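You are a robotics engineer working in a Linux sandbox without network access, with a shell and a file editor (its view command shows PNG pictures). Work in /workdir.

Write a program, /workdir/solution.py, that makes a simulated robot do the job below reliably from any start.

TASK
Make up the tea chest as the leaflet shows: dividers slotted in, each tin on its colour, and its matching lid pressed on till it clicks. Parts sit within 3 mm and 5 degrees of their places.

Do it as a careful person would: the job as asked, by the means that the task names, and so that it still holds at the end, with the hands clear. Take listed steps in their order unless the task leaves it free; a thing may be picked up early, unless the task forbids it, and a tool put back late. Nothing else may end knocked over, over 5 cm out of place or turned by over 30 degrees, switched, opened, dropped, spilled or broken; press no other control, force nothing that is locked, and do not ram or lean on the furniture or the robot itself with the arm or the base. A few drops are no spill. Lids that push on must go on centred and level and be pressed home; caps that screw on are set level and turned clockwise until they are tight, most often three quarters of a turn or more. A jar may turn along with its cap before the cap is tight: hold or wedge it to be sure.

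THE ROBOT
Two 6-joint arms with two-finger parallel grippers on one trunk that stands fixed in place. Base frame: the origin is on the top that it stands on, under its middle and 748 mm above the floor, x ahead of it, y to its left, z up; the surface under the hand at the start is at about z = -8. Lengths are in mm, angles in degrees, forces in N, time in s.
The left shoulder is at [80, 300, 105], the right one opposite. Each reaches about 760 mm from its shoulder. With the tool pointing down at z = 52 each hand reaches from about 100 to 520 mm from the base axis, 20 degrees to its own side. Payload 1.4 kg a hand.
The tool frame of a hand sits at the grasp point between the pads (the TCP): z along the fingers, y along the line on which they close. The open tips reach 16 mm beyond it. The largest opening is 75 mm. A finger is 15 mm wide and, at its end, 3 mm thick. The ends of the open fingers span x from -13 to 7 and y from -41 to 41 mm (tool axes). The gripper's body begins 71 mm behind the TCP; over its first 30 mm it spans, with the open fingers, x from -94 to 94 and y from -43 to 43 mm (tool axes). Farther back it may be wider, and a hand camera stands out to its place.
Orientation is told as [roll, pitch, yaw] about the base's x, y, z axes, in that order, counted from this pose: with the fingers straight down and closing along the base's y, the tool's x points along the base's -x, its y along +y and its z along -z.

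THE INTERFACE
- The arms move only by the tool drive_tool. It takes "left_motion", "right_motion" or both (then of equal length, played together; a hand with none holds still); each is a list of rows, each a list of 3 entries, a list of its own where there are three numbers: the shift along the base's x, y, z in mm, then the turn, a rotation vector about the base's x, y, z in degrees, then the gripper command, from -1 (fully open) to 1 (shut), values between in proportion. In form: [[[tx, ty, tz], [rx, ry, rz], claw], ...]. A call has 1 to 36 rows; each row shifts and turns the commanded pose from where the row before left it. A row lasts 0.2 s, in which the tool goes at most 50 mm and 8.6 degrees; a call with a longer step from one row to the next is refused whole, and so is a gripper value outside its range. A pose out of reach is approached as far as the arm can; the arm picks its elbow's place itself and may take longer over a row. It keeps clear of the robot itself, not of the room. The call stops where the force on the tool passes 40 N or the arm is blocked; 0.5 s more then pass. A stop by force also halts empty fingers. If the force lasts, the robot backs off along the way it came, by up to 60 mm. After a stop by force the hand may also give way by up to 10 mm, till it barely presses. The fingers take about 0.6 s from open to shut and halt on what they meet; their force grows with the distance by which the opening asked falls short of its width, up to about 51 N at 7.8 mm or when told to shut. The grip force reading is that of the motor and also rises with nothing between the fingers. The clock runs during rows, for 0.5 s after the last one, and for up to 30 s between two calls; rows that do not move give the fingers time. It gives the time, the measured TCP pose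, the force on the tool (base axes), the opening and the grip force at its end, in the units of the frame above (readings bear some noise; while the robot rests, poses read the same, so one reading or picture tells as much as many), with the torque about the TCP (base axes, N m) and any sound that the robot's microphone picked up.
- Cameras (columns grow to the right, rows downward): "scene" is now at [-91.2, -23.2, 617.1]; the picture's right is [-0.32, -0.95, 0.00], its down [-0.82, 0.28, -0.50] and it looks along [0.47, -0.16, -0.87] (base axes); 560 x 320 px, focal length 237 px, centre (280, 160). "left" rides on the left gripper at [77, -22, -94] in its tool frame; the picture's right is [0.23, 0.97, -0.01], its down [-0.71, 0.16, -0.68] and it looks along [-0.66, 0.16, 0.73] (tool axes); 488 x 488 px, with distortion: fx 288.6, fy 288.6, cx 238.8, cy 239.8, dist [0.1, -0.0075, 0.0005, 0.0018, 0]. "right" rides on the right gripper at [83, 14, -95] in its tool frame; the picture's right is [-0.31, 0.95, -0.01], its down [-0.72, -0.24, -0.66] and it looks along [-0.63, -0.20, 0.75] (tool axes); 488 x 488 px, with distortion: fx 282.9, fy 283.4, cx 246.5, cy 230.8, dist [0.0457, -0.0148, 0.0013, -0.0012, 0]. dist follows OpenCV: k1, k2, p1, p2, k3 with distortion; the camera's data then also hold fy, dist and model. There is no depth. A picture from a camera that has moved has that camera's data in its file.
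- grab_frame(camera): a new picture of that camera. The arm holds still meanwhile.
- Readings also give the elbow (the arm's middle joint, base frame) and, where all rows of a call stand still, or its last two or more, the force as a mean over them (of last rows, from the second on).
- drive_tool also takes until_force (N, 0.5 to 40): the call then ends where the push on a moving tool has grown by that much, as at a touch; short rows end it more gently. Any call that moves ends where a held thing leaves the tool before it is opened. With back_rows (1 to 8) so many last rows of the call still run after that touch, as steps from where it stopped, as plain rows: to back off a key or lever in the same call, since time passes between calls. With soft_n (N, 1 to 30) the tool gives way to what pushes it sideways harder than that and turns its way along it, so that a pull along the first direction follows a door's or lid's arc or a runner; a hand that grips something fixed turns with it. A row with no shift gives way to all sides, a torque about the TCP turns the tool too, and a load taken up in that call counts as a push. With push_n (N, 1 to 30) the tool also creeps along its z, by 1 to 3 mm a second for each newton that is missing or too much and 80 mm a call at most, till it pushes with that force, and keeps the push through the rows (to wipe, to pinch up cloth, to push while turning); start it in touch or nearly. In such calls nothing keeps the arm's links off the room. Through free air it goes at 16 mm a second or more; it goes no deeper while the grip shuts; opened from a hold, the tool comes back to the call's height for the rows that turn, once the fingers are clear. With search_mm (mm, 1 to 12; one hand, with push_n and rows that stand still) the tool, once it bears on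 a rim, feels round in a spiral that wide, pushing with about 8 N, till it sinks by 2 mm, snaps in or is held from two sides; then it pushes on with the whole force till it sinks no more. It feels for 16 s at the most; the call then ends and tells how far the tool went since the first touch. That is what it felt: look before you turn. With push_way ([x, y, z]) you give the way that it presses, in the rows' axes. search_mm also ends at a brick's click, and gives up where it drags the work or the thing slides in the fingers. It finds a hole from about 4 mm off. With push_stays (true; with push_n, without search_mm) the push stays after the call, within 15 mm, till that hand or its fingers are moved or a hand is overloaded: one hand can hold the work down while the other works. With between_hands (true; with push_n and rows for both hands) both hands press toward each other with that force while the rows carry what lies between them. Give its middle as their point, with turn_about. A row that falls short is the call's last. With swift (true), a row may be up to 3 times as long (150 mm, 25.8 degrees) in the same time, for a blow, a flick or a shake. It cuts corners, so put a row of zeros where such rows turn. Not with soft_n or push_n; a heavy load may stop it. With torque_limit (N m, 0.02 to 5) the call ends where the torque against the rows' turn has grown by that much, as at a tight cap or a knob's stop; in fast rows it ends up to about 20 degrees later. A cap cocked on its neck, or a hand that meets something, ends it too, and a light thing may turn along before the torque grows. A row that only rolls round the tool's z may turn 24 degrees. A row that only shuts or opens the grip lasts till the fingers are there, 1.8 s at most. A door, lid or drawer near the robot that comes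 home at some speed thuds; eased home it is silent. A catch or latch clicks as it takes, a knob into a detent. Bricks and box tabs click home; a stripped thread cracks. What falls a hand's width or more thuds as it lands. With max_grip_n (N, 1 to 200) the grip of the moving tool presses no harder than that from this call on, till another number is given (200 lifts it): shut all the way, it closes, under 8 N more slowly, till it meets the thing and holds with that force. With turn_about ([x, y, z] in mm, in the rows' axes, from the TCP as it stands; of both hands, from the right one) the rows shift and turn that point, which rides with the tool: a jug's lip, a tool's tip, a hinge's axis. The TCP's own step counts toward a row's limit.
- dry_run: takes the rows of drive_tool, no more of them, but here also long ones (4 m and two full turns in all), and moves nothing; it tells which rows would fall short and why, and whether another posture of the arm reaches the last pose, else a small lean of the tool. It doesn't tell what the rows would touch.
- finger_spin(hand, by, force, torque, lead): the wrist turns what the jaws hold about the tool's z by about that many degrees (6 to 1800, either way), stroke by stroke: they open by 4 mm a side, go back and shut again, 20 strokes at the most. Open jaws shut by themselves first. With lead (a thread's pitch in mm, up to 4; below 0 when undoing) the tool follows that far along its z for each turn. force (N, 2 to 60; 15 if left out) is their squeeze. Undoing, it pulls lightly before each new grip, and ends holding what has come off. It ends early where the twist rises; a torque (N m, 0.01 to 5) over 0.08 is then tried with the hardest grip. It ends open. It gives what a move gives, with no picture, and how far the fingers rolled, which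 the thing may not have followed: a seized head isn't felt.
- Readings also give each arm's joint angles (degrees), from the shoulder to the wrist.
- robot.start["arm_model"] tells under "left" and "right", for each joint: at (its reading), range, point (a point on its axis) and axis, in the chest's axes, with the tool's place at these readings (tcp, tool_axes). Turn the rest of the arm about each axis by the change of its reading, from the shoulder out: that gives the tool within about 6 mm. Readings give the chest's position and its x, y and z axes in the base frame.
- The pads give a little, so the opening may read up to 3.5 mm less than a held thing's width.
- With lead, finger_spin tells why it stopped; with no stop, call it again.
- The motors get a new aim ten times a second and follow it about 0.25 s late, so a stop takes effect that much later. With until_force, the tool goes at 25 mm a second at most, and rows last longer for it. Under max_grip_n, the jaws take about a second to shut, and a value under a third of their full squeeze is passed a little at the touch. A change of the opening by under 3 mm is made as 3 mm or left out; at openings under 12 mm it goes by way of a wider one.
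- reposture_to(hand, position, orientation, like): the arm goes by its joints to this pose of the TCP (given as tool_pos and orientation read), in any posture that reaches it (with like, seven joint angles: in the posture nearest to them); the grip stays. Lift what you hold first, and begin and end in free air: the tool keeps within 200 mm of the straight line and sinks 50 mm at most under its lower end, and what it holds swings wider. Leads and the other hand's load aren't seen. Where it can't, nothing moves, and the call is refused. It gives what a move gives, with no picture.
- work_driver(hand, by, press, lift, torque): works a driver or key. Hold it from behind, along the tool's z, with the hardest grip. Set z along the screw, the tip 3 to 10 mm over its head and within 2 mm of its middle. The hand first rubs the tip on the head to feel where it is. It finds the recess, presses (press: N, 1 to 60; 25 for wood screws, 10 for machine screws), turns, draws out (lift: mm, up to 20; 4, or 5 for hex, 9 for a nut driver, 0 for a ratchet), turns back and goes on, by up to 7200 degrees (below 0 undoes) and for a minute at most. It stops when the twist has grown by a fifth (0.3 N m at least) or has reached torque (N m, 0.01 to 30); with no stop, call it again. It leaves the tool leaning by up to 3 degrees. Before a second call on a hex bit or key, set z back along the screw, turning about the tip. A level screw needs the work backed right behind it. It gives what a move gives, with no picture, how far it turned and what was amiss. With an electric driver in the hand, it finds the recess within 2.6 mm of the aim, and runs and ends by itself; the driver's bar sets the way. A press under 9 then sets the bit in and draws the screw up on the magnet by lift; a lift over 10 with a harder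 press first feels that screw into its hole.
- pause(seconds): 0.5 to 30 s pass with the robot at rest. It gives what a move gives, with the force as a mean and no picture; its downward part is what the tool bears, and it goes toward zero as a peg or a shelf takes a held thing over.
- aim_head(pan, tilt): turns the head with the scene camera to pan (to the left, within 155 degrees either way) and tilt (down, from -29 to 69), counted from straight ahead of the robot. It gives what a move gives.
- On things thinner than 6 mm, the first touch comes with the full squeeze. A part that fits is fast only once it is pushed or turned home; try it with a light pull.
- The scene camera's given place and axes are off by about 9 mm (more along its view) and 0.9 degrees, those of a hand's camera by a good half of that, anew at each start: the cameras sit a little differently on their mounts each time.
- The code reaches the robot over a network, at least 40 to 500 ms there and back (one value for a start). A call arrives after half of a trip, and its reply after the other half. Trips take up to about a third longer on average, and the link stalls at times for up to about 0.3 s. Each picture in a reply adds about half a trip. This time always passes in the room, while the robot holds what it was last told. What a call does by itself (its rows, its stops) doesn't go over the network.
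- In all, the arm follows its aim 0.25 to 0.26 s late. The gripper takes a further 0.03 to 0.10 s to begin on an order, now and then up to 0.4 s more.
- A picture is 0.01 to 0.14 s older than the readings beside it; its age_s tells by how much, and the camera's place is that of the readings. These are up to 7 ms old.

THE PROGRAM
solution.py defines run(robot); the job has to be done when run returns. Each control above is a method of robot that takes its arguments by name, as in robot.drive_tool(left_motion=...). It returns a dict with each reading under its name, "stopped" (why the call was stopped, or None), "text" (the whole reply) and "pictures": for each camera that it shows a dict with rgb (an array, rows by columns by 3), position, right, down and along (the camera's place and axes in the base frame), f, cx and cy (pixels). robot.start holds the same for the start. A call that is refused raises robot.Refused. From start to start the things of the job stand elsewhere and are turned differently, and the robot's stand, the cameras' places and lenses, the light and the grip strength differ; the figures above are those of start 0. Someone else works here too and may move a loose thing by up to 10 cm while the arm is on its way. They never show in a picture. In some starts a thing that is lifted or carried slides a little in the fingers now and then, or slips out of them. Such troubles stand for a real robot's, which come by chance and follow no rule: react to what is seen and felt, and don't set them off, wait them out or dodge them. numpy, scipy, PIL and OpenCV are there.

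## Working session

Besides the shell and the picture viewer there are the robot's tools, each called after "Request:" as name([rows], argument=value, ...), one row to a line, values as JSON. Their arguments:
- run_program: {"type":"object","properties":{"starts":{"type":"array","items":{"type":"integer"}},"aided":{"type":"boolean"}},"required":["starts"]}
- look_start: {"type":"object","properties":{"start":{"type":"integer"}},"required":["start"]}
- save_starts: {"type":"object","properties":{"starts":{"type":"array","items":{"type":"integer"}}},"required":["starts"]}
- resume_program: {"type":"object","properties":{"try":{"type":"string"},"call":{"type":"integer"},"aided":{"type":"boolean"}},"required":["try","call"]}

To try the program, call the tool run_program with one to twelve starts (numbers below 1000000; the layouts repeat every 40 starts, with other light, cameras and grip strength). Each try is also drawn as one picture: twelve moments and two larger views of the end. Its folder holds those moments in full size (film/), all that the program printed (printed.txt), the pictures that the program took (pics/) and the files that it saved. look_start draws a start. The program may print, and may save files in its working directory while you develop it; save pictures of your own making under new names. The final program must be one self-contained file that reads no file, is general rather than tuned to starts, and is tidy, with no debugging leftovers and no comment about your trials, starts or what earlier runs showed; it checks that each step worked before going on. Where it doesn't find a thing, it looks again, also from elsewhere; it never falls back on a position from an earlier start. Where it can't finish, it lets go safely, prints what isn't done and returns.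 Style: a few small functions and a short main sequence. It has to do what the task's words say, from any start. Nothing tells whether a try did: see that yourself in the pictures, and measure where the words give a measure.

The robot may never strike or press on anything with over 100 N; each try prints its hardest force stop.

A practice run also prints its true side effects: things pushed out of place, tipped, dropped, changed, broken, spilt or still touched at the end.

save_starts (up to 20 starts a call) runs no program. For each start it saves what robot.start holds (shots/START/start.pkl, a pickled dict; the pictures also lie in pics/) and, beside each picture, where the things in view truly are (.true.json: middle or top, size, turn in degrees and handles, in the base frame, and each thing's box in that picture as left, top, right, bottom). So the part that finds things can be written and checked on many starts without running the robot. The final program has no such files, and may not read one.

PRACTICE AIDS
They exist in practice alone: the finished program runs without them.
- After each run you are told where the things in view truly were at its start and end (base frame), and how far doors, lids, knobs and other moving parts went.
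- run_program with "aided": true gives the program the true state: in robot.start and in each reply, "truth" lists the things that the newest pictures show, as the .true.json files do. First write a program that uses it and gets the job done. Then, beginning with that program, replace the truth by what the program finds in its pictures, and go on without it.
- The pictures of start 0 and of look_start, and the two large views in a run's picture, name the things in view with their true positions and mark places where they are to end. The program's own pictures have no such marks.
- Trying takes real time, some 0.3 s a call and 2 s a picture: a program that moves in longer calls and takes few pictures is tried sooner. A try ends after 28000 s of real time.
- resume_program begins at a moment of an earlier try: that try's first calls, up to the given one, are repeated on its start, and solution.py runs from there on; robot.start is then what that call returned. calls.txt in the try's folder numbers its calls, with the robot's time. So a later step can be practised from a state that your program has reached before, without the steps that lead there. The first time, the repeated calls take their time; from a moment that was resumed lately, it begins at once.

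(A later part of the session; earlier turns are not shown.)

```bash
cd /workdir/src; cat s8_job.py dbg.py
```

```text
from s7_plan import *  #DEV


# ---------------------------------------------------------------- handling the parts

def look_again(bench, arm, thing):
    """Brings the thing's pose up to date from close by; gives the picture."""
    view = arm.look()
    found = refit(bench, view, thing)
    if found.score < 0.5:
        bench.lose(thing)
        scan(bench, view)
        raise Setback("it is no longer where it was")
    thing.pose, thing.readings = found.pose, found.readings
    return view


def take_hold(bench, arm, seat, thing, grip):
    """Comes down on the thing, checking on the way that it is still there and the right one, and grips it."""
    bench.use(arm)
    grip = best_spin(arm, thing, grip, bench.obstacles(thing))
    arm.set_jaws(FULL_OPENING)
    bench.travel(arm, arm.joints_for(backed_off(thing.pose @ grip, 75)))
    scan(bench, look_again(bench, arm, thing), 330.0)
    if thing is not (seat.thing or stock(bench).get(seat)):
        raise Setback("from close by, it is not the part that is wanted")
    grip = best_spin(arm, thing, grip, bench.obstacles(thing), arm.tool)
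    arm.slide(backed_off(thing.pose @ grip, 34))
    look_again(bench, arm, thing)
    tool = thing.pose @ grip
    arm.set_jaws(thing.width + 11)
    arm.settle(backed_off(tool, 22), 1.5, 4.0, 2.0)
    arm.slide(tool, 0.3)
    arm.settle(tool, 1.2, 1.5, 1.5)
    arm.set_jaws(0.0)
    if abs(arm.opening + 1.5 - thing.width) > 3:
        raise Setback("the fingers did not get it")
    bench.loose = [other for other in bench.loose if other is not thing]
    pose = undo(arm.tool) @ thing.pose
    arm.held = thing.posed(frame(pose[:3, 3] * [1, 0, 1], ry(rotvec((pose @ grip)[:3, :3])[1]) @ grip[:3, :3].T))


def check_hold(arm, view, screens=()):
    """Measures how the held thing sits between the fingers; gives it in the base frame."""
    thing, axes = arm.load, arm.tool[:3, :3]
    lever, play = thing.pose[:3, 3] - move(arm.tool, PAD), 0.03 if thing.kind in ROUND else 1.0
    steady, slid = (doubt_of(np.array([shift, 0.5, shift]), np.array([play / 2, degrees, play / 2]), lever, axes)
                    for shift, degrees in ((1.2, 2.5 * play), (5.0, 9.0)))
    found = wary_fit(view, thing, steady, slid, screens)
    if found.score < 0.5 or arm.opening < thing.width - 4.5:
        raise Setback("it does not sit well in the fingers")
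    arm.held = found.posed(undo(arm.tool) @ found.pose)
    return found


def let_go(arm):
    """Opens the fingers a little and draws them back."""
    arm.held = None
    arm.set_jaws(arm.opening + 10)
    arm.slide(backed_off(arm.tool, 50))


def set_down(bench, arm, place):
    tool = place.pose @ best_spin(arm, place, undo(arm.held.pose), bench.obstacles())
    bench.travel(arm, arm.joints_for(raised(tool, 45)))
    arm.settle(raised(tool, 4), 3.0, 3.0, 3.0)
    arm.slide(raised(tool, -3), 0.0)
    bench.loose.append(arm.load.posed(frame((arm.load.middle - place.middle) * [1, 1, 0]) @ place.pose))
    let_go(arm)


# ---------------------------------------------------------------- putting the parts in

ENTRY = {"long": RIM, "short": RIM, "tin": DIVIDER_HEIGHT, "lid": TIN_HEIGHT - LID_SEAT}
FINGERTIP = np.array([0.7, 0.0, 16.0])


def register(bench, view, screens=()):
    """Corrects the view's pose by the chest in it; gives the transform from true poses to those that the arm reads."""
    chest = bench.sight_chest(view, screens=screens)
    if chest.score < 0.45:
        raise Setback("the chest does not show")
    misreading = chest.pose @ undo(bench.chest.pose)
    view.pose = undo(misreading) @ view.pose
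    return misreading


def sight_seated(bench, view, seat, screens=()):
    """The part in this seat, where a registered view shows it."""
    screens = solids_of([bench.chest] + bench.parts(seat.thing)) + list(screens)
    thing, shift = seat.goal(bench.chest), 2.0 if seat.kind in ROUND else 0.4
    thing = seat.thing.posed(frame((seat.thing.middle - thing.middle) * [1, 1, 0]) @ thing.pose)
    return wary_fit(view, thing, doubt_of(np.array([shift, shift, 0.03]), 0.03), doubt_of(np.array([shift, shift, 3]), 4), screens)


def line_up(bench, arm, seat, spin, height, shift=np.zeros(3)):
    """Holds the part exactly over its seat at this height; gives the tool's pose for the seated part."""
    for _ in range(4):
        view = arm.look()
        held = check_hold(arm, view, solids_of([bench.chest] + bench.parts(seat.below and seat.below.thing)))
        misreading, goal = register(bench, view, held.solids()), frame(seat.allowance) @ seat.goal(bench.chest).pose
        if seat.kind == "lid" and not seat.clicked:
            tin = sight_seated(bench, view, seat.below, held.posed(undo(misreading) @ held.pose).solids())
            goal[:3, 3] = (tin if tin.score > 0.45 else seat.below.thing).at(LID_SEAT * UP)
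        tool, before = misreading @ goal @ frame(shift) @ spin @ undo(arm.held.pose), arm.motors
        arm.settle(raised(tool, height), 0.45, 1.8, 2.0 if seat.kind in ROUND else 0.3, arm.held.pose[:3, 3])
        if np.abs(arm.motors - before).max() < 0.3 * DEGREE:
            break
    return tool


def height_over(arm, tool):
    return (arm.load.pose - tool @ arm.held.pose)[2, 3]


def start_in(bench, arm, seat, spin, shifts):
    """Lowers the part past the mouth of its seat; where it catches, tries again a little to one side."""
    entry = ENTRY[seat.kind] * Thing.scale
    for shift in shifts:
        tool = line_up(bench, arm, seat, spin, entry + 4, np.r_[shift, 0])
        arm.sink(height_over(arm, tool) - entry + 11)
        if height_over(arm, tool) > entry - 3:
            arm.press(2, PAD)
        if height_over(arm, tool) < entry - 3:
            return tool
        arm.slide(raised(tool, entry + 7), 0.0)
    raise Setback("it catches on the mouth of its seat")


def slot_divider(bench, arm, seat, spin):
    tool = start_in(bench, arm, seat, spin, [(0, 0), (1, 0), (-1, 0), (0, 1), (0, -1), (2, 0), (-2, 0)])
    arm.slide(tool, 0.0)
    for force in (2, 7, 15):
        if height_over(arm, tool) > 0.8:
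            arm.press(force, PAD)


def stand_tin(bench, arm, seat, spin):
    if not seat.clicked:
        arm.slide(raised(line_up(bench, arm, seat, spin, DIVIDER_HEIGHT * Thing.scale + 8), 4))
    tool = line_up(bench, arm, seat, spin, 3.0)
    arm.sink(height_over(arm, tool) + 4)


def press_till_click(arm, seat, point, forces):
    arm.clicked = False
    for force in forces:
        if not seat.clicked:
            arm.press(force, point)
            seat.clicked = arm.clicked


def press_lid(bench, arm, seat, spin):
    start_in(bench, arm, seat, spin, [(0, 0), (0, 0), (1.2, 0), (-1.2, 0), (0, 1.2), (0, -1.2)])
    press_till_click(arm, seat, arm.held.middle, (7, 14, 21))


def put_in(bench, arm, seat):
    """Takes the held part to its seat and leaves it there. A lid that has clicked brings its tin along."""
    goal, grip = seat.goal(bench.chest), undo(arm.held.pose)
    spin = best_spin(arm, goal, grip, bench.obstacles(), arm.tool if seat.clicked else None) @ arm.held.pose
    if seat.clicked:
        arm.slide(raised(arm.tool, 5))
        stand_tin(bench, arm, seat, spin)
    else:
        bench.travel(arm, arm.joints_for(raised(goal.pose @ spin @ grip, ENTRY[seat.kind] + 28)))
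        arm.slide(raised(goal.pose @ spin @ grip, ENTRY[seat.kind] + 15))
        {"tin": stand_tin, "lid": press_lid}.get(seat.kind, slot_divider)(bench, arm, seat, spin)
    seat.thing = arm.held.posed(seat.below.thing.pose @ frame(LID_SEAT * Thing.scale * UP) if seat.kind == "lid" else goal.pose)
    seat.outlook = arm, backed_off(arm.tool, 50)
    let_go(arm)


def push_home(arm, seat):
    """Presses on the middle of the lid with the shut fingers."""
    start, tool = arm.tool, frame(seat.thing.at(LID_HEIGHT * UP), arm.tool[:3, :3]) @ frame(-FINGERTIP)
    arm.set_jaws(0.0)
    arm.settle(raised(tool, 8), 2.0, 3.0, 5.0)
    arm.sink(12)
    press_till_click(arm, seat, FINGERTIP, (10, 20, 28, 34))
    arm.slide(start)


# ---------------------------------------------------------------- the job

def fetch(bench, seat):
    """Brings the seat's part one leg nearer: into the seat, or to a place where it can be gripped anew."""
    if seat not in stock(bench):
        take_stock(bench, 8)
    thing = stock(bench).get(seat)
    if not thing:
        raise Setback("it has not been found")
    arm, grip, stopover = plan(bench, thing, seat)
    take_hold(bench, arm, seat, thing, grip)
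    arm.slide(raised(arm.tool, 50))
    check_hold(arm, arm.look())
    if stopover:
        set_down(bench, arm, stopover)
    else:
        put_in(bench, arm, seat)


def inspect(bench, seat):
    """Looks at the part in its seat; gives how far it is from its place."""
    arm, tool = seat.outlook
    bench.use(arm)
    if length(offset(arm.tool, tool)) > 12:
        bench.travel(arm, arm.joints_for(tool))
    arm.set_jaws(FULL_OPENING)
    view = arm.look()
    register(bench, view)
    found = sight_seated(bench, view, seat)
    if found.score < 0.4 and not seat.clicked:
        bench.lose(seat.thing)
        seat.thing = None
        raise Setback("it is not in its seat")
    seat.thing = found
    return found.middle - seat.goal(bench.chest).middle


def mend(bench, seat, error):
    """Presses a lid that has not clicked, shifts a closed tin, and takes anything else for a loose part again."""
    if seat.kind == "lid" and not seat.clicked and lean(seat.thing.pose) < 9 * DEGREE:
        push_home(bench.busy, seat)
        if seat.clicked:
            return
    if seat.kind == "tin":
        seat.allowance = np.clip(seat.allowance - 0.6 * error * [1, 1, 0], -2, 2)
    if seat.clicked:
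        arm, grip, _ = plan(bench, seat.thing, seat)
        take_hold(bench, arm, seat, seat.thing, grip)
        seat.thing = None
        put_in(bench, arm, seat)
    else:
        bench.loose.append(seat.thing)
        seat.thing = None


def recover(bench, seat):
    """Gets the hand clear after a setback; what it still holds is set down in a free place."""
    arm, goal = bench.busy, seat.goal(bench.chest)
    over_seat = arm.held and length((arm.load.middle - goal.middle)[:2]) < 15
    if over_seat and (seat.clicked or arm.opening < 1.5):
        seat.thing, seat.outlook = arm.held.posed(goal.pose), (arm, backed_off(arm.tool, 50))
    elif arm.held and arm.opening < 1.5:
        bench.lose(arm.load)
    elif arm.held:
        arm.slide(raised(arm.tool, 40))
        return set_down(bench, arm, resting_place(bench, arm))
    let_go(arm)


def fill(bench, seat, tolerance):
    """Works on one seat till a look shows its part in place."""
    seat.done, upset = False, False
    for _ in range(20):
        try:
            if upset:
                recover(bench, seat)
                upset = False
            if not seat.thing:
                fetch(bench, seat)
            if seat.thing:
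                error = inspect(bench, seat)
                if length(error) < tolerance and lean(seat.thing.pose) < 3.5 * DEGREE and (seat.kind != "lid" or seat.clicked):
                    seat.done = True
                    return
                mend(bench, seat, error)
                tolerance = min(tolerance + 0.25, 2.7)
        except Setback:
            upset = True
    if upset:
        recover(bench, seat)


def run(robot):
    bench = Bench(robot)
    calibrate(bench)
    take_stock(bench, 28)
    for seat in bench.seats:
        if not seat.below or seat.below.thing:
            fill(bench, seat, 1.7)
    for seat in bench.seats:
        if seat.clicked:
            fill(bench, seat, 2.1)
    bench.park(bench.busy)
    print("Not done:", [seat.name for seat in bench.seats if not seat.done])
from s8_job import *  #DEV
import pickle,time,traceback
np.set_printoptions(precision=2,suppress=True,linewidth=220)
LIMIT=[3300,30];SB=[];LOG=[];NP=[0];CLK=[0]
_f=None
def say(*a):
    global _f
    if _f is None: _f=open('dbg.txt','w')
    print(f'[{CLK[0]:.0f}s p{NP[0]}]',*a,file=_f,flush=True)
class Spy:
    def __init__(s,r): s._r=r;s.start=r.start;s.Refused=r.Refused;s.n=0
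    def __getattr__(s,k):
        def f(**kw):
            r=getattr(s._r,k)(**kw);s.n+=1
            if CLK[0]-s.start.get('clock',0)>LIMIT[0] or len(SB)>LIMIT[1]: raise TimeoutError
            if k=='grab_frame':
                NP[0]+=1
                if 'truth' in r: LOG.append(('truth',r['truth'],NP[0]))
            else:
                CLK[0]=r.get('clock',CLK[0])
                n=[x for x in r['text'].split('\n') if x and not x.startswith(('left_','right_','chest','head','clock','left joints','right joints','stops so'))]
                if n: say('call',s.n,k,n)
            return r
        return f
def wrap(cls,name):
    def deco(g):
        f=getattr(cls,name) if cls else globals()[name]
        h=lambda *a,**k:g(f,*a,**k)
        setattr(cls,name,h) if cls else globals().__setitem__(name,h)
        return g
    return deco
@wrap(Arm,'send')
def _send(f,s,aims,**k):
    m=s.motors
    try: return f(s,aims,**k)
    finally: LOG.append(('send',s.hand,m,np.array(aims),s.motors,s.opening,s.reply[s.hand+'_contact_force']))
BENCH=[None]
def nm(t): return (COLOURS[t.misfits.argmin()]+' ' if t.kind in ROUND else '')+t.kind
def tw(o): return np.r_[o[:3],o[3:]/DEGREE].round(1)
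def ds(t): return f'{nm(t)} {t.middle.round()} ln{lean(t.pose)/DEGREE:.0f} s{t.score:.2f}'+(f' m{t.misfits.min():.1f}' if t.misfits.min()>1 else '')
@wrap(Arm,'look')
def _look(f,s,**k):
    v=f(s,**k);v.n=NP[0];v.pose0=v.pose;LOG.append(('look',NP[0],s.hand,dict(pose=v.pose,q=s.q,motors=s.motors,tool=s.tool,opening=s.opening,grey=s.grey,scale=Thing.scale,mount=s.mount,chest=BENCH[0].chest.pose,parts=[(t.kind,t.pose,t.score,t.misfits) for t in BENCH[0].parts()],nloose=len(BENCH[0].loose),held=s.held and (s.held.kind,s.held.pose),seats=[(x.thing and x.thing.pose,x.done) for x in BENCH[0].seats])));return v
@wrap(Thing,'fitted')
def _fitted(f,s,v,*a,**k):
    r=f(s,v,*a,**k);W=getattr(v,'pose0',v.pose)@undo(v.pose);LOG.append(('fit',getattr(v,'n',0),s.kind,W@s.pose,W@r.pose,r.score))
    if VERB[0]: say('   fit',s.kind,f'{r.score:.2f}',tw(offset(s.pose,r.pose)))
    return r
VERB=[0]
@wrap(Bench,'sight_chest')
def _sc(f,s,v,*a,**k):
    r=f(s,v,*a,**k);LOG.append(('fit',getattr(v,'n',0),'chest',s.chest.pose,r.pose,r.score))
    if VERB[0]: say('   fit chest',f'{r.score:.2f}',tw(offset(s.chest.pose,r.pose)))
    return r
@wrap(None,'adjust')
def _adj(f,s,si):
    r=f(s,si);say('calib scale',round(Thing.scale,4),s.chest.pose[:3,3],len(si),'rms',np.sqrt((r[-6*len(si):].reshape(-1,6)**2).mean(0))*[.7,.7,.7,.2,.2,.2],*[a.bias/DEGREE for a in s.arms])
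@wrap(Bench,'__init__')
def _in(f,s,r):
    BENCH[0]=s;f(s,r)
    if 'truth' in r.start: r.aim_head(pan=150,tilt=-20);r.grab_frame(camera='scene')
@wrap(None,'scan')
def _scan(f,b,view,*a):
    v=VERB[0];VERB[0]=0;o=list(b.loose);n=len(LOG);r=f(b,view,*a);del LOG[n:];VERB[0]=v;say('scan',b.busy.hand,len(b.loose),len(stock(b)),'+',[ds(t) for t in b.loose if t not in o and t.sure],'-',[ds(t) for t in o if t not in b.loose and t.sure]);LOG.append(('scan',NP[0],[(t.kind,t.pose,t.score,t.misfits) for t in b.loose]));return r
@wrap(None,'take_stock')
def _ts(f,b,*a):
    f(b,*a);say('STOCK',[ds(t) for t in b.loose],'MISSING',[s.name for s in b.seats if not s.thing and s not in stock(b)]);VERB[0]=1
@wrap(None,'plan')
def _plan(f,b,t,seat,*a):
    t0=time.process_time();r=f(b,t,seat,*a);g=r[1];say('PLAN',seat.name,ds(t),r[0].hand,'tilt',round(np.arctan2(g[0,2],-g[2,2])/DEGREE),'x',round(move(g,PAD)[0]),'via',r[2] and ds(r[2]),f'{time.process_time()-t0:.1f}s');return r
@wrap(Arm,'settle')
def _settle(f,s,tool,*a):
    n=s.robot.n;f(s,tool,*a);p=frame(a[3]) if len(a)>3 else np.eye(4);say('  settle',s.robot.n-n,tw(offset(s.tool@p,tool@p)))
def moved(name):
    @wrap(Arm,name)
    def _m(f,s,*a):
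        T=s.tool;f(s,*a);say('  '+name,np.round(a[0],1),tw(offset(T,s.tool)),'open',s.opening,*(['F',LOG[-2][-1]] if name=='press' else []))
for n_ in('sink','press','set_jaws'): moved(n_)
@wrap(None,'height_over')
def _ho(f,arm,tool):
    r=f(arm,tool);say('  over',tw(offset(tool@arm.held.pose,arm.tool@arm.held.pose)));return r
@wrap(None,'inspect')
def _pi(f,b,seat):
    e=f(b,seat);say('INSPECT',seat.name,e@b.chest.pose[:3,:3],f'ln{lean(seat.thing.pose)/DEGREE:.1f} s{seat.thing.score:.2f}','clicked'*seat.clicked,'calls',b.busy.robot.n);LOG.append(('inspect',NP[0],seat.name,np.array(seat.position)*Thing.scale,e@b.chest.pose[:3,:3]));return e
@wrap(Setback,'__init__')
def _sb(f,s,*a): f(s,*a);say('SETBACK',*a);SB.append(a[0])
_run=run
def run(robot):
    t=time.time();c=time.process_time();r=Spy(robot)
    try: _run(r)
    except Exception as e: print([f'{x.name}:{x.lineno}' for x in traceback.extract_tb(e.__traceback__) if x.name[0] not in '_<'],repr(e))
    finally:
        pickle.dump(LOG,open('log.pkl','wb'));print(f'calls {r.n} pics {NP[0]} real {time.time()-t:.0f} cpu {time.process_time()-c:.0f} clock {CLK[0]} setbacks {len(SB)}')
```

```bash
cd /workdir/src; cat ed.py dev.py replay.py show.py ../tools/ev.sh t_insp.py; ls; ls ../runs | tail -12
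```

```text
def rep(f,*pairs):
    s=open(f).read()
    for a,b in zip(pairs[::2],pairs[1::2]):
        assert s.count(a)==1,(f,s.count(a),a)
        s=s.replace(a,b)
    open(f,'w').write(s)
def fn(f,name,new):
    """replace top-level def or method by name"""
    import re
    L=open(f).read().split('\n');I=[i for i,l in enumerate(L) if re.match(r'\s*def '+name+r'\(',l)];assert len(I)==1,(name,I);i=I[0]
    ind=len(L[i])-len(L[i].lstrip());j=i+1
    while j<len(L) and (not L[j].strip() or len(L[j])-len(L[j].lstrip())>ind): j+=1
    while not L[j-1].strip(): j-=1
    if not new.strip():
        while j<len(L)-1 and not L[j].strip(): j+=1
    open(f,'w').write('\n'.join(L[:i]+(new.strip('\n').split('\n') if new.strip() else [])+L[j:]))
from s3_parts import *
from plot import *
import pickle,glob
np.set_printoptions(precision=2,suppress=True,linewidth=200)
def draw(view,edgesets,sc=1.5,flip=True,text='',box=None,size=None):
    im=(255*view.rgb[...,::-1]**0.75).astype(np.uint8)
    b=cv2.morphologyEx(np.uint8(view.usable>0.5),cv2.MORPH_GRADIENT,np.ones((2,2)))>0; im[b]=(im[b]*.5+[127,0,0])
    o=np.zeros(2)
    if box is not None:
        c,h=box; h=int(h); o=np.round(np.array(c)-h).astype(int); sc=size/(2*h)
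        im=cv2.warpAffine(im,np.float32([[1,0,-o[0]],[0,1,-o[1]]]),(2*h,2*h)); im=cv2.resize(im,(size,size),interpolation=cv2.INTER_CUBIC)
    else: im=cv2.resize(im,None,fx=sc,fy=sc,interpolation=cv2.INTER_CUBIC)
    for k,e in enumerate(edgesets):
        if len(e)==0: continue
        for p in ((view.project(e[:,:3])-o+.5)*sc-.5).clip(-99,9999): cv2.circle(im,(int(p[0]*8),int(p[1]*8)),5,[(0,255,0),(0,0,255),(255,255,0),(255,0,255)][k%4],-1,cv2.LINE_AA,3)
    if flip: im=np.ascontiguousarray(im[::-1,::-1])
    for i,t in enumerate(text.split('\n')): cv2.putText(im,t,(4,14+15*i),0,.45,(0,255,255),1,cv2.LINE_AA)
    return im

import json
def truth(s):
    T={}
    for f in glob.glob(f'/workdir/shots/{s}/pics/*.true.json'):
        for t in json.load(open(f))['things']: T[(t['name'],tuple(t['centre']))]=t
    return list(T.values())

from PIL import Image
def load_view(run,n):
    d=f'/workdir/runs/{run}';L=LOGS.setdefault(run,None) or pickle.load(open(d+'/log.pkl','rb'));LOGS[run]=L
    _,_,h,i=[l for l in L if l[0]=='look' and l[1]==n][0]
    f=sorted(glob.glob(d+'/pics/*_*.png'),key=lambda x:int(x.split('/')[-1].split('_')[0]));f=[x for x in f if not x.split('/')[-1].startswith('000')][n-1]
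    p=json.load(open(f[:-4]+'.json'));p['rgb']=np.array(Image.open(f).convert('RGB'));v=View(p);v.pose=i['pose'];v.grey=i['grey'];v.info=i;v.hand=h
    Thing.scale=i['scale'];v.mask_own_hand(i['tool'],i['opening']);return v
LOGS={}
def log(run):
    if not LOGS.get(run): LOGS[run]=pickle.load(open(f'/workdir/runs/{run}/log.pkl','rb'))
    return LOGS[run]
KIND={'long divider':'long','short divider':'short'}
def kind_of(t): return KIND.get(t['name']) or ('lid' if t['name'].endswith('tin lid') else 'tin' if t['name'].endswith('tea tin') else None)
def truth_at(run,n):
    return [t for l in log(run) if l[0]=='truth' and l[2]==n for t in l[1] if kind_of(t)]
from dev import *
from s8_job import *
def bench_at(run,n):
    v=load_view(run,n);i=v.info;b=Bench.__new__(Bench);b.chest=Thing('chest',i['chest']);b.seats=leaflet_steps([0,4,2,7,5,6,3,1])
    P=[Thing(*p[:3]) for p in i['parts']]
    for p,x in zip(P,i['parts']): p.sure=True;p.readings=np.r_[x[3],1]
    b.loose=P[:i['nloose']];b.places=np.zeros((1,3));b.interest=np.zeros(1)
    for p in P[i['nloose']:]:
        s=min((s for s in b.seats if s.kind==p.kind),key=lambda s:length(s.goal(b.chest).middle-p.middle));s.thing=p;s.done=True
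    b.arms=[]
    for h in SIDE:
        L=[l for l in log(run) if l[0]=='look' and l[2]==h];j=min(L[7:] or L,key=lambda l:abs(l[1]-n))[3]
        a=Arm.__new__(Arm);a.hand=h;a.motors=j['motors'];a.bias=j['q']-j['motors'];a.base=j['tool']@undo(forward(h,j['q'])[0]);a.mount=j['mount'];a.opening=j['opening'];a.dead_ends=[];a.held=None;b.arms.append(a)
        if h==v.hand: b.busy=a
    return b,v
def fits(run,n): return [Thing(l[2],l[4],l[5]) for l in log(run) if l[0]=='fit' and l[1]==n]
# show.py run cols size n[:zoomkind] ...   draws the logged fits of picture n
from dev import *
import sys
run=[d.split('/')[-1] for d in glob.glob('/workdir/runs/'+sys.argv[1].replace('_','_start').zfill(0))][0];cols=int(sys.argv[2]);S=int(sys.argv[3]);ims=[]
for a in sys.argv[4:]:
    n,_,z=a.partition(':');plain=n.endswith('p');n=int(n.rstrip('p'));v=load_view(run,n)
    F=[l for l in LOGS[run] if l[0]=='fit' and l[1]==n];T=[Thing(l[2],l[4],l[5]) for l in F]
    box=((243.5,243.5),244)
    if z=='h': box=(v.project(move(v.info['tool'],[0,0,20])),110)
    elif z and z[0].isdigit(): x,y,h=map(int,z.split(','));box=((487-x,487-y),h)
    elif z: t=[t for t in T if t.kind==z][-1];box=(v.project(t.middle),283*(45 if t.kind in ROUND else 80)/length(t.middle-v.eye))
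    ims.append(draw(v,[] if plain else [t.edges(v.eye) for t in T],box=box,size=S,text=f'{n} {v.hand} '+' '.join(f'{t.kind}{t.score:.2f}' for t in T[:5])))
grid(ims,cols)
#!/bin/bash
# ev.sh RUN_START from to [all]  : events between pictures
f=/workdir/runs/${1/_/_start}/dbg.txt
if [ -z "$4" ]; then P="PLAN|INSPECT|SETBACK|heard|stopped"; else P="$4"; fi
awk -v a=$2 -v b=$3 '{n=$2;gsub(/[p\]]/,"",n); if(n+0>=a&&n+0<=b)print}' $f | grep -E "$P" | sed -E 's/ calls.*//; s/^\[[0-9]+s /[/; s/ +/ /g; s/\. / /g; s/\.\]/]/g; s/ via None.*//; s/\(the readings.*//' | cut -c1-140 | uniq
from replay import *
from multiprocessing import Pool
def true_chest(run,n,b):
    for m in range(n,0,-1):
        D=[t['centre'] for t in truth_at(run,m) if 'divider' in t['name']]
        if len(D)>=3: break
    C=[t for l in log(run) if l[0]=='truth' and l[2]<=n for t in l[1] if t['name']=='tea chest']
    L=[t for t in truth_at(run,m) if t['name']=='long divider']
    c=np.array((C[-1] if C else L[0])['centre']);return frame(c,b.chest.pose[:3,:3]),bool(C)
def one(run):
    out=[]
    for l in log(run):
        if l[0]=='inspect' and l[2][-3:] in('tin','lid'):
            n=l[1];b,v=bench_at(run,n);col,kind=l[2].split();t=[t for t in truth_at(run,n) if t['name'].startswith(col) and kind_of(t)==kind]
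            c=b.sight_chest(v)
            if not t or c.score<.6 or t[0]['tilt']>1: continue
            v.pose=b.chest.pose@undo(c.pose)@v.pose;C,ok=true_chest(run,n,b);p=move(undo(C),t[0]['centre'])/Thing.scale
            seat=[s for s in b.seats if s.name==l[2]][0];v.rgb=np.float16(v.rgb)
            out.append(dict(run=run,n=n,kind=kind,name=l[2],true=p[:2],view=v,bench=b,seat=seat,scale=Thing.scale,err=l[4],cs=c.score,ok=ok,size=t[0]['size'],z=np.array(t[0]['foot_top_z'])-C[2,3]))
    return out
if __name__=='__main__':
    with Pool(2) as p: R=sum(p.map(one,[f'017_start{s}' for s in (1,2,3,4,5,6,7,8)]),[])
    pickle.dump(R,open('/tmp/I.pkl','wb'))
    for k in('tin','lid'):
        X=[r for r in R if r['kind']==k];E=np.array([r['true']-r['seat'].position[:2] for r in X]);M=np.array([r['err'] for r in X])
        print(k,len(X),np.mean([r['ok'] for r in X]),'true err',E.mean(0),E.std(0),'meas-true',np.median(M[:,:2]-E,0),(M[:,:2]-E).std(0),np.mean([np.array(r['size'])/r['scale'] for r in X],0),np.mean([r['z']/r['scale'] for r in X],0),np.percentile([r['cs'] for r in X],[0,10,50]))
dbg.py
dev.py
ed.py
fake.py
plot.py
replay.py
s1_geo.py
s2_vis.py
s3_parts.py
s4_find.py
s5_arm.py
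s6_room.py
s7_plan.py
s8_job.py
sb.py
show.py
t.py
t2.py
t3.py
t_bundle.py
t_cal.py
t_find.py
t_insp.py
t_merge.py
t_scan.py
x1.py
x2.py
x3.py
016_start70
016_start74
017_start0
017_start1
017_start2
017_start3
017_start4
017_start5
017_start6
017_start7
017_start8
017_start9
```

```bash
cd /workdir/src; for s in 3 8 5; do echo == $s; ../tools/ev.sh 017_$s 0 999 | grep -E "lid|snap" | head -42 | cut -c1-110; done
```

```text
== 3
[p273] PLAN red lid red lid [ 407 -240 18] ln1 s0.92 m2.1 right tilt 6 x 0
[p279] call 1119 drive_tool ['heard: snap']
[p280] INSPECT red lid [ 0.36 0.59 -0.56] ln1.2 s0.75 clicked
[p280] PLAN blue lid blue lid [ 199 -382 19] ln0 s0.91 m1.2 right tilt 12 x 0
[p285] PLAN blue lid blue lid [ 262 -344 18] ln0 s0.83 right tilt 12 x 0
[p291] call 1186 drive_tool ['heard: snap']
[p292] INSPECT blue lid [-1.12 0.22 -0.48] ln0.8 s0.76 clicked
[p292] PLAN yellow lid yellow lid [ 414 -351 18] ln0 s0.94 m1.7 right tilt 12 x 0
[p300] INSPECT yellow lid [2.3 1.76 0.01] ln0.0 s0.83 
[p300] call 1246 drive_tool ['heard: snap']
[p301] INSPECT yellow lid [ 1.51 1.11 -0.01] ln0.0 s0.79 clicked
[p301] PLAN black lid blue lid [ 167 -532 9] ln0 s0.92 m2.5 right tilt 17 x 0
[p308] call 1288 drive_tool ['heard: snap']
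[p309] INSPECT black lid [ 2.66 2.19 -1.62] ln2.3 s0.81 clicked
[p309] PLAN black lid blue lid [424 6 72] ln2 s0.81 m2.0 right tilt 22 x 0
[p316] INSPECT black lid [ 0.05 -0.19 0.06] ln2.2 s0.66 clicked
[p316] PLAN purple lid purple lid [ 387 -458 21] ln2 s0.87 m2.7 right tilt 6 x 0
[p323] call 1358 drive_tool ['heard: snap']
[p324] INSPECT purple lid [-0.24 -1.17 -0 ] ln0.0 s0.68 clicked
[p324] PLAN white lid white lid [ 286 -270 19] ln0 s0.83 m2.1 right tilt 6 x 0
[p329] call 1388 drive_tool ['heard: snap']
[p330] INSPECT white lid [ 0.06 -1.2 -0.01] ln0.0 s0.74 clicked
[p330] PLAN green lid green lid [ 158 -315 18] ln0 s0.90 m2.2 right tilt -25 x 0
[p337] call 1434 drive_tool ['heard: snap']
[p338] INSPECT green lid [ 1.93 0.38 -0.01] ln0.0 s0.92 clicked
[p338] PLAN green lid green lid [357 -44 74] ln0 s0.92 m2.7 right tilt 12 x 0
[p343] INSPECT green lid [-0.03 -0.08 -0 ] ln0.0 s0.69 clicked
[p343] PLAN orange lid orange lid [ 283 -546 9] ln0 s0.93 m1.1 right tilt 17 x 0
[p350] INSPECT orange lid [-0.23 0.98 0.01] ln0.0 s0.67 
[p350] call 1500 drive_tool ['heard: snap']
[p351] INSPECT orange lid [-1.13 0.2 -0 ] ln0.0 s0.74 clicked
[p352] INSPECT red lid [ 0.37 0.61 -0.51] ln1.2 s0.75 clicked
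[p353] INSPECT blue lid [-1.34 0.11 -0.01] ln0.0 s0.68 clicked
[p354] INSPECT yellow lid [ 1.41 1.12 -0 ] ln0.0 s0.80 clicked
[p355] INSPECT black lid [-0.01 -0.22 0.09] ln2.4 s0.66 clicked
[p356] INSPECT purple lid [-0.24 -1.08 -0 ] ln0.0 s0.69 clicked
[p357] INSPECT white lid [ 0 -1.27 -0.01] ln0.0 s0.78 clicked
[p358] INSPECT green lid [-0.02 -0.04 -0 ] ln0.0 s0.69 clicked
[p359] INSPECT orange lid [-1.18 0.17 -0 ] ln0.0 s0.74 clicked
== 8
[p210] PLAN red lid red lid [ 458 -160 16] ln9 s0.88 right tilt 12 x 0
[p217] INSPECT red lid [-2.4 -1.54 4.35] ln17.0 s0.73 
[p217] PLAN red lid red lid [398 -49 77] ln17 s0.73 right tilt 12 x 0
[p223] INSPECT red lid [-3.71 -1.38 4.46] ln19.6 s0.68 
[p223] PLAN red lid red lid [397 -49 77] ln20 s0.68 right tilt 12 x 0
[p230] INSPECT red lid [-2.84 -2.07 4.17] ln18.3 s0.68 
[p230] PLAN red lid red lid [398 -49 76] ln18 s0.68 right tilt 12 x 0
[p236] INSPECT red lid [-1.19 -1.04 4.77] ln16.6 s0.79 
[p236] PLAN red lid red lid [399 -48 77] ln17 s0.79 right tilt 12 x 0
[p242] INSPECT red lid [-1.63 -3.37 4.23] ln17.9 s0.66 
[p242] PLAN red lid red lid [399 -50 76] ln18 s0.66 right tilt 12 x 0
[p249] INSPECT red lid [-0.19 -0.03 4.85] ln15.2 s0.79 
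[p249] PLAN red lid red lid [400 -47 77] ln15 s0.79 right tilt 12 x 0
[p255] INSPECT red lid [-1.31 -0.9 4.71] ln18.1 s0.73 
[p255] PLAN red lid red lid [399 -48 77] ln18 s0.73 right tilt 12 x 0
[p262] INSPECT red lid [-0.46 0.53 4.01] ln4.3 s0.47 
[p262] PLAN red lid red lid [400 -46 76] ln4 s0.47 right tilt 12 x 0
[p268] INSPECT red lid [-0.63 -1.92 4.65] ln16.8 s0.72 
[p268] PLAN red lid red lid [400 -49 77] ln17 s0.72 right tilt 12 x 0
[p274] INSPECT red lid [-0.38 -0.11 4.98] ln16.1 s0.78 
[p274] PLAN red lid red lid [400 -47 77] ln16 s0.78 right tilt 12 x 0
[p281] INSPECT red lid [-1.31 0.5 4.65] ln17.0 s0.78 
[p281] PLAN red lid red lid [399 -47 77] ln17 s0.78 right tilt 12 x 0
[p287] INSPECT red lid [6.06 2.33 0 ] ln0.0 s0.78 
[p287] call 1209 drive_tool ['heard: snap']
[p288] INSPECT red lid [ 5.32 2.05 -0 ] ln0.0 s0.76 clicked
[p288] PLAN red lid red lid [406 -45 72] ln0 s0.76 right tilt 17 x 0
[p292] INSPECT red lid [ 4.61 1.98 -0.03] ln1.5 s0.81 clicked
[p292] PLAN red lid red lid [405 -45 72] ln1 s0.81 right tilt 17 x 0
[p296] INSPECT red lid [3.22 0.69 0.53] ln1.8 s0.79 clicked
[p296] PLAN red lid red lid [404 -46 73] ln2 s0.79 right tilt 17 x 0
[p300] INSPECT red lid [1.96 0.02 0.29] ln1.6 s0.75 clicked
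[p300] PLAN blue lid blue lid [ 391 -126 17] ln0 s0.86 right tilt 17 x 0
[p308] INSPECT blue lid [-3.11 -2.29 4.07] ln17.5 s0.78 
[p308] PLAN blue lid blue lid [394 7 76] ln17 s0.78 left tilt 17 x 0
[p316] INSPECT blue lid [-0.12 3.09 4.49] ln16.0 s0.71 
[p316] PLAN blue lid blue lid [396 13 77] ln16 s0.71 right tilt 17 x 0
[p324] INSPECT blue lid [-0.07 -2.79 4.12] ln15.4 s0.75 
[p324] PLAN blue lid blue lid [397 7 76] ln15 s0.75 left tilt 17 x 0
[p331] call 1428 drive_tool ['heard: snap']
[p332] INSPECT blue lid [ 3.01 0.21 -0.49] ln2.6 s0.71 clicked
[p332] PLAN blue lid blue lid [400 10 72] ln3 s0.71 left tilt 17 x 0
== 5
[p171] PLAN red lid red lid [ 355 -416 9] ln0 s0.86 right tilt 12 x 0
[p178] INSPECT red lid [1.88 1.62 0 ] ln0.0 s0.60 
[p178] call 869 drive_tool ['heard: snap']
[p179] INSPECT red lid [ 0.66 1.08 -0 ] ln0.0 s0.59 clicked
[p179] PLAN blue lid blue lid [ 501 -345 9] ln0 s0.90 right tilt 12 x 0
[p184] call 903 drive_tool ['heard: snap']
[p185] INSPECT blue lid [-0.73 1.24 -0 ] ln0.0 s0.62 clicked
[p185] PLAN yellow lid yellow lid [205 -27 10] ln0 s0.89 right tilt 17 x 0
[p192] call 951 drive_tool ['heard: snap']
[p193] INSPECT yellow lid [-2.37 -1.59 -0 ] ln0.0 s0.71 clicked
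[p193] PLAN yellow lid yellow lid [444 -35 67] ln0 s0.71 right tilt 17 x 0
[p198] INSPECT yellow lid [ 0.01 -0.2 -0 ] ln0.0 s0.70 clicked
[p198] PLAN black lid black lid [ 448 -430 10] ln0 s0.83 right tilt 22 x 0
[p204] call 1026 drive_tool ['heard: snap']
[p205] INSPECT black lid [-1.09 -2.71 -0.06] ln2.4 s0.64 clicked
[p205] PLAN black lid black lid [450 23 67] ln2 s0.64 right tilt 22 x 0
[p211] INSPECT black lid [-0.53 -2.77 -0.13] ln2.5 s0.65 clicked
[p211] PLAN black lid black lid [450 23 67] ln2 s0.65 right tilt 22 x 0
[p218] INSPECT black lid [-1.12 -2.77 0.11] ln2.6 s0.64 clicked
[p218] PLAN black lid black lid [450 23 67] ln3 s0.64 right tilt 22 x 0
[p224] INSPECT black lid [-2.18 -3.63 0.18] ln2.7 s0.61 clicked
[p224] PLAN black lid black lid [449 23 67] ln3 s0.61 right tilt 22 x 0
[p230] INSPECT black lid [-1.85 -2.19 -0.29] ln2.5 s0.65 clicked
[p230] PLAN black lid black lid [449 24 67] ln3 s0.65 right tilt 22 x 0
[p236] INSPECT black lid [-1.5 -0.65 -0.37] ln2.4 s0.63 clicked
[p236] PLAN purple lid purple lid [ 177 -363 9] ln0 s0.85 m1.4 right tilt 6 x 0
[p242] call 1210 drive_tool ['heard: snap']
[p243] INSPECT purple lid [ 1.33 -2.58 0 ] ln0.0 s0.65 clicked
[p243] PLAN purple lid purple lid [ 377 -152 67] ln0 s0.65 right tilt 6 x 0
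[p247] INSPECT purple lid [ 1.94 -2.35 -0 ] ln0.0 s0.66 clicked
[p247] PLAN purple lid purple lid [ 378 -152 67] ln0 s0.66 right tilt 6 x 0
[p251] INSPECT purple lid [ 0.22 -1.5 -0 ] ln0.0 s0.61 clicked
[p251] PLAN white lid white lid [ 242 -461 -0] ln16 s0.82 right tilt 12 x 0
[p258] INSPECT white lid [-5.22 -6.49 4.81] ln22.0 s0.69 
[p258] PLAN white lid white lid [375 -95 72] ln22 s0.69 right tilt -7 x 0
[p264] call 1310 drive_tool ['heard: snap']
[p265] INSPECT white lid [ 2.17 -0.58 0 ] ln0.0 s0.72 clicked
[p265] PLAN white lid white lid [383 -90 67] ln0 s0.72 right tilt 12 x 0
[p269] INSPECT white lid [ 0.35 -0.87 0 ] ln0.0 s0.75 clicked
[p269] PLAN orange lid orange lid [ 361 -274 9] ln0 s0.88 right tilt 17 x 0
[p276] INSPECT orange lid [-3.53 -4.73 5.21] ln15.9 s0.75 
[p276] PLAN orange lid orange lid [387 26 72] ln16 s0.75 m2.1 left tilt 17 x 0
```

```bash
cd /workdir/src; ../tools/ev.sh 017_8 210 217 . ; echo; ../tools/ev.sh 017_8 303 308 . ; python3 show.py 017_8 4 380 213:h 214:h 215:h 216:h 216p:h 217:lid 307:h 307p:h
```

```text
[p210] fit tin 0.61 [ 1.2 -1 -0 0 0 0 ]
[p210] fit tin 0.71 [-1.1 0.5 0.7 1.4 2 -0 ]
[p210] INSPECT orange tin [-0.07 -0.15 0.67] ln2.4 s0.71 
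[p210] PLAN red lid red lid [ 458 -160 16] ln9 s0.88 right tilt 12 x 0
[p210] set_jaws 75.0 [-0.1 -0.1 0 -0 0 -0 ] open 74.0
[p211] fit lid 0.51 [-0.2 -0.6 1 -0.3 -0.1 -5.4]
[p211] fit lid 0.85 [-0.8 -1.7 0.9 -8.8 3.3 -0 ]
[p211] scan right 12 8 + [] - []
[p212] fit lid 0.83 [-0.3 -1.5 0.1 -0.1 0.1 -0.3]
[p212] set_jaws 53.8 [ 0.1 -0.1 0.1 0.1 0 0 ] open 52.9
[p212] settle 1 [-0.4 -0.4 -0.5 -0.1 0.1 0.2]
[p212] settle 0 [-0.8 -0.5 -1 -0.1 -0 0 ]
[p212] set_jaws 0.0 [-0.2 0.3 -0 0 0 0 ] open 43.2
[p213] fit lid 0.81 [-0.4 -0.2 0.3 -0 -0 0 ]
[p214] fit lid 0.76 [-0.4 -0 0.2 -0 0 0 ]
[p214] fit lid 0.76 [-0.5 -0.1 0.3 -0.1 0.2 -0 ]
[p214] fit tin 0.60 [ 1 0.8 0 -0 0 -0 ]
[p214] fit tin 0.71 [ 0.6 0.3 3.4 0.5 -1.8 -0 ]
[p214] settle 4 [-0.4 0 -0.5 -0.2 -0.2 -0 ]
[p215] fit lid 0.75 [ 0.1 -0 -0 -0 0 0 ]
[p215] fit lid 0.75 [-0 -0 0 -0 0.1 0 ]
[p215] fit tin 0.60 [ 1 0.7 0 -0 0 -0 ]
[p215] fit tin 0.70 [ 0.7 0.4 3.3 0.5 -1.9 -0 ]
[p215] settle 4 [ 0.1 0 -0.9 0.2 -0 -0.1]
[p216] fit lid 0.73 [-0 0 0 -0 0 0]
[p216] fit lid 0.74 [-0.2 -0.1 0.2 -0.1 0.2 0 ]
[p216] fit tin 0.58 [ 1 0.7 0 -0 0 -0 ]
[p216] fit tin 0.70 [ 0.6 0.3 3.8 0.7 -2.2 -0 ]
[p216] settle 0 [-0 -0.2 -0.4 0.1 -0 -0.1]
[p216] over [ 0 0.2 13.1 -0.1 0 0.1]
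[p216] sink 15.4 [ 1 0.3 -9.9 -0.7 1.1 -0.1] open 43.2
[p216] over [ 0.6 0.3 3.1 -0.8 1.1 0 ]
[p216] press 7 [-0.7 -1 -0.9 -0.5 0.2 -0 ] open 43.0 F [-4.4, -3.3, 7.3]
[p216] press 14 [ 0.5 -0.1 -4.5 -0.5 0.3 0 ] open 43.0 F [-6.1, -5.5, 12.0]
[p216] press 21 [-0.4 0.7 -0.2 -0.2 0.3 0.1] open 43.0 F [-3.2, -2.3, 21.9]
[p216] set_jaws 53.0 [ 0.2 -0 0.2 0 -0 -0 ] open 52.9
[p216] set_jaws 75.0 [ 0.3 -0.4 0.2 0.1 0 -0.1] open 74.0
[p217] fit lid 0.32 [ 3.2 0.5 0 0 -0 0 ]
[p217] fit lid 0.73 [ -1.5 -1.3 4.6 9.4 -14.1 -0 ]
[p217] INSPECT red lid [-2.4 -1.54 4.35] ln17.0 s0.73 
[p217] PLAN red lid red lid [398 -49 77] ln17 s0.73 right tilt 12 x 0
[p217] set_jaws 75.0 [0 0 0 0 0 0] open 74.0

[p303] fit lid 0.72 [-0.4 -0.3 0.6 0 -0 -0 ]
[p304] fit lid 0.71 [-0.5 -0.3 0.2 0 -0 0 ]
[p304] fit lid 0.74 [ 0.1 0 -0.2 0.4 -0.5 0 ]
[p304] fit tin 0.60 [-0.8 -0.1 0 -0 0 -0 ]
[p304] fit tin 0.67 [-1.4 -0.8 2.8 0.5 -1.4 -0 ]
[p304] settle 1 [-0.1 -0.3 -0.6 0 -0.2 0 ]
[p305] fit lid 0.71 [-0.1 -0 0.1 0 -0 -0 ]
[p305] fit lid 0.73 [ 0.5 0.3 -0.4 0.4 -0.5 -0 ]
[p305] fit tin 0.53 [-0.9 -0.2 0 -0 0 -0 ]
[p305] fit tin 0.66 [-1 -0.5 4.1 1.4 -2.8 -0 ]
[p305] settle 6 [-0.2 0.3 1 0 -0.7 0.1]
[p306] fit lid 0.71 [ 0.1 -0 -0.1 0 -0 -0 ]
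[p306] fit lid 0.74 [ 0.7 0.3 -0.5 0.4 -0.5 -0 ]
[p306] fit tin 0.54 [-0.5 -0.6 0 -0 -0 -0 ]
[p306] fit tin 0.66 [-1.3 -0.4 4 1.6 -2.3 -0 ]
[p306] settle 1 [-0 -0.3 1.1 0.3 -0.4 -0.1]
[p307] fit lid 0.74 [ 0.2 0.1 -0.1 0 -0 -0 ]
[p307] fit lid 0.76 [ 0.8 0.4 -0.6 0.4 -0.5 -0 ]
[p307] fit tin 0.56 [-0.9 -0.3 0 -0 0 -0 ]
[p307] fit tin 0.64 [-1 -0.4 3.4 1.3 -2.3 -0 ]
[p307] settle 0 [-0.2 0.2 0.5 0.3 -0.3 0 ]
[p307] over [ 0.2 -0.2 12.2 -0.3 0.3 -0 ]
[p307] sink 14.5 [ 0.3 0.7 -8.3 -0.6 0.7 0 ] open 42.5
[p307] over [ 0.2 0.3 3.9 -0.9 1 0 ]
[p307] press 7 [ 0.1 0.1 -1.4 -0 0.2 -0 ] open 42.1 F [-7.0, -6.5, 4.6]
[p307] press 14 [ 0.1 0 -2.3 -0.2 0.2 -0 ] open 42.1 F [-3.3, -2.4, 13.7]
[p307] press 21 [-0.7 0.8 -0.8 -0.2 0.1 0.1] open 42.1 F [-5.6, -4.5, 20.5]
[p307] set_jaws 52.1 [ 0 0.1 0.3 0 -0 0 ] open 51.1
[p307] set_jaws 75.0 [-0.1 0.2 0.1 -0 -0 0 ] open 74.2
[p308] fit lid 0.33 [ 3 2.1 0 0 -0 0 ]
[p308] fit lid 0.78 [ -2.5 -1 4.3 8.2 -15.4 0 ]
[p308] INSPECT blue lid [-3.11 -2.29 4.07] ln17.5 s0.78 
[p308] PLAN blue lid blue lid [394 7 76] ln17 s0.78 left tilt 17 x 0
[p308] set_jaws 75.0 [0 0 0 0 0 0] open 74.3
```

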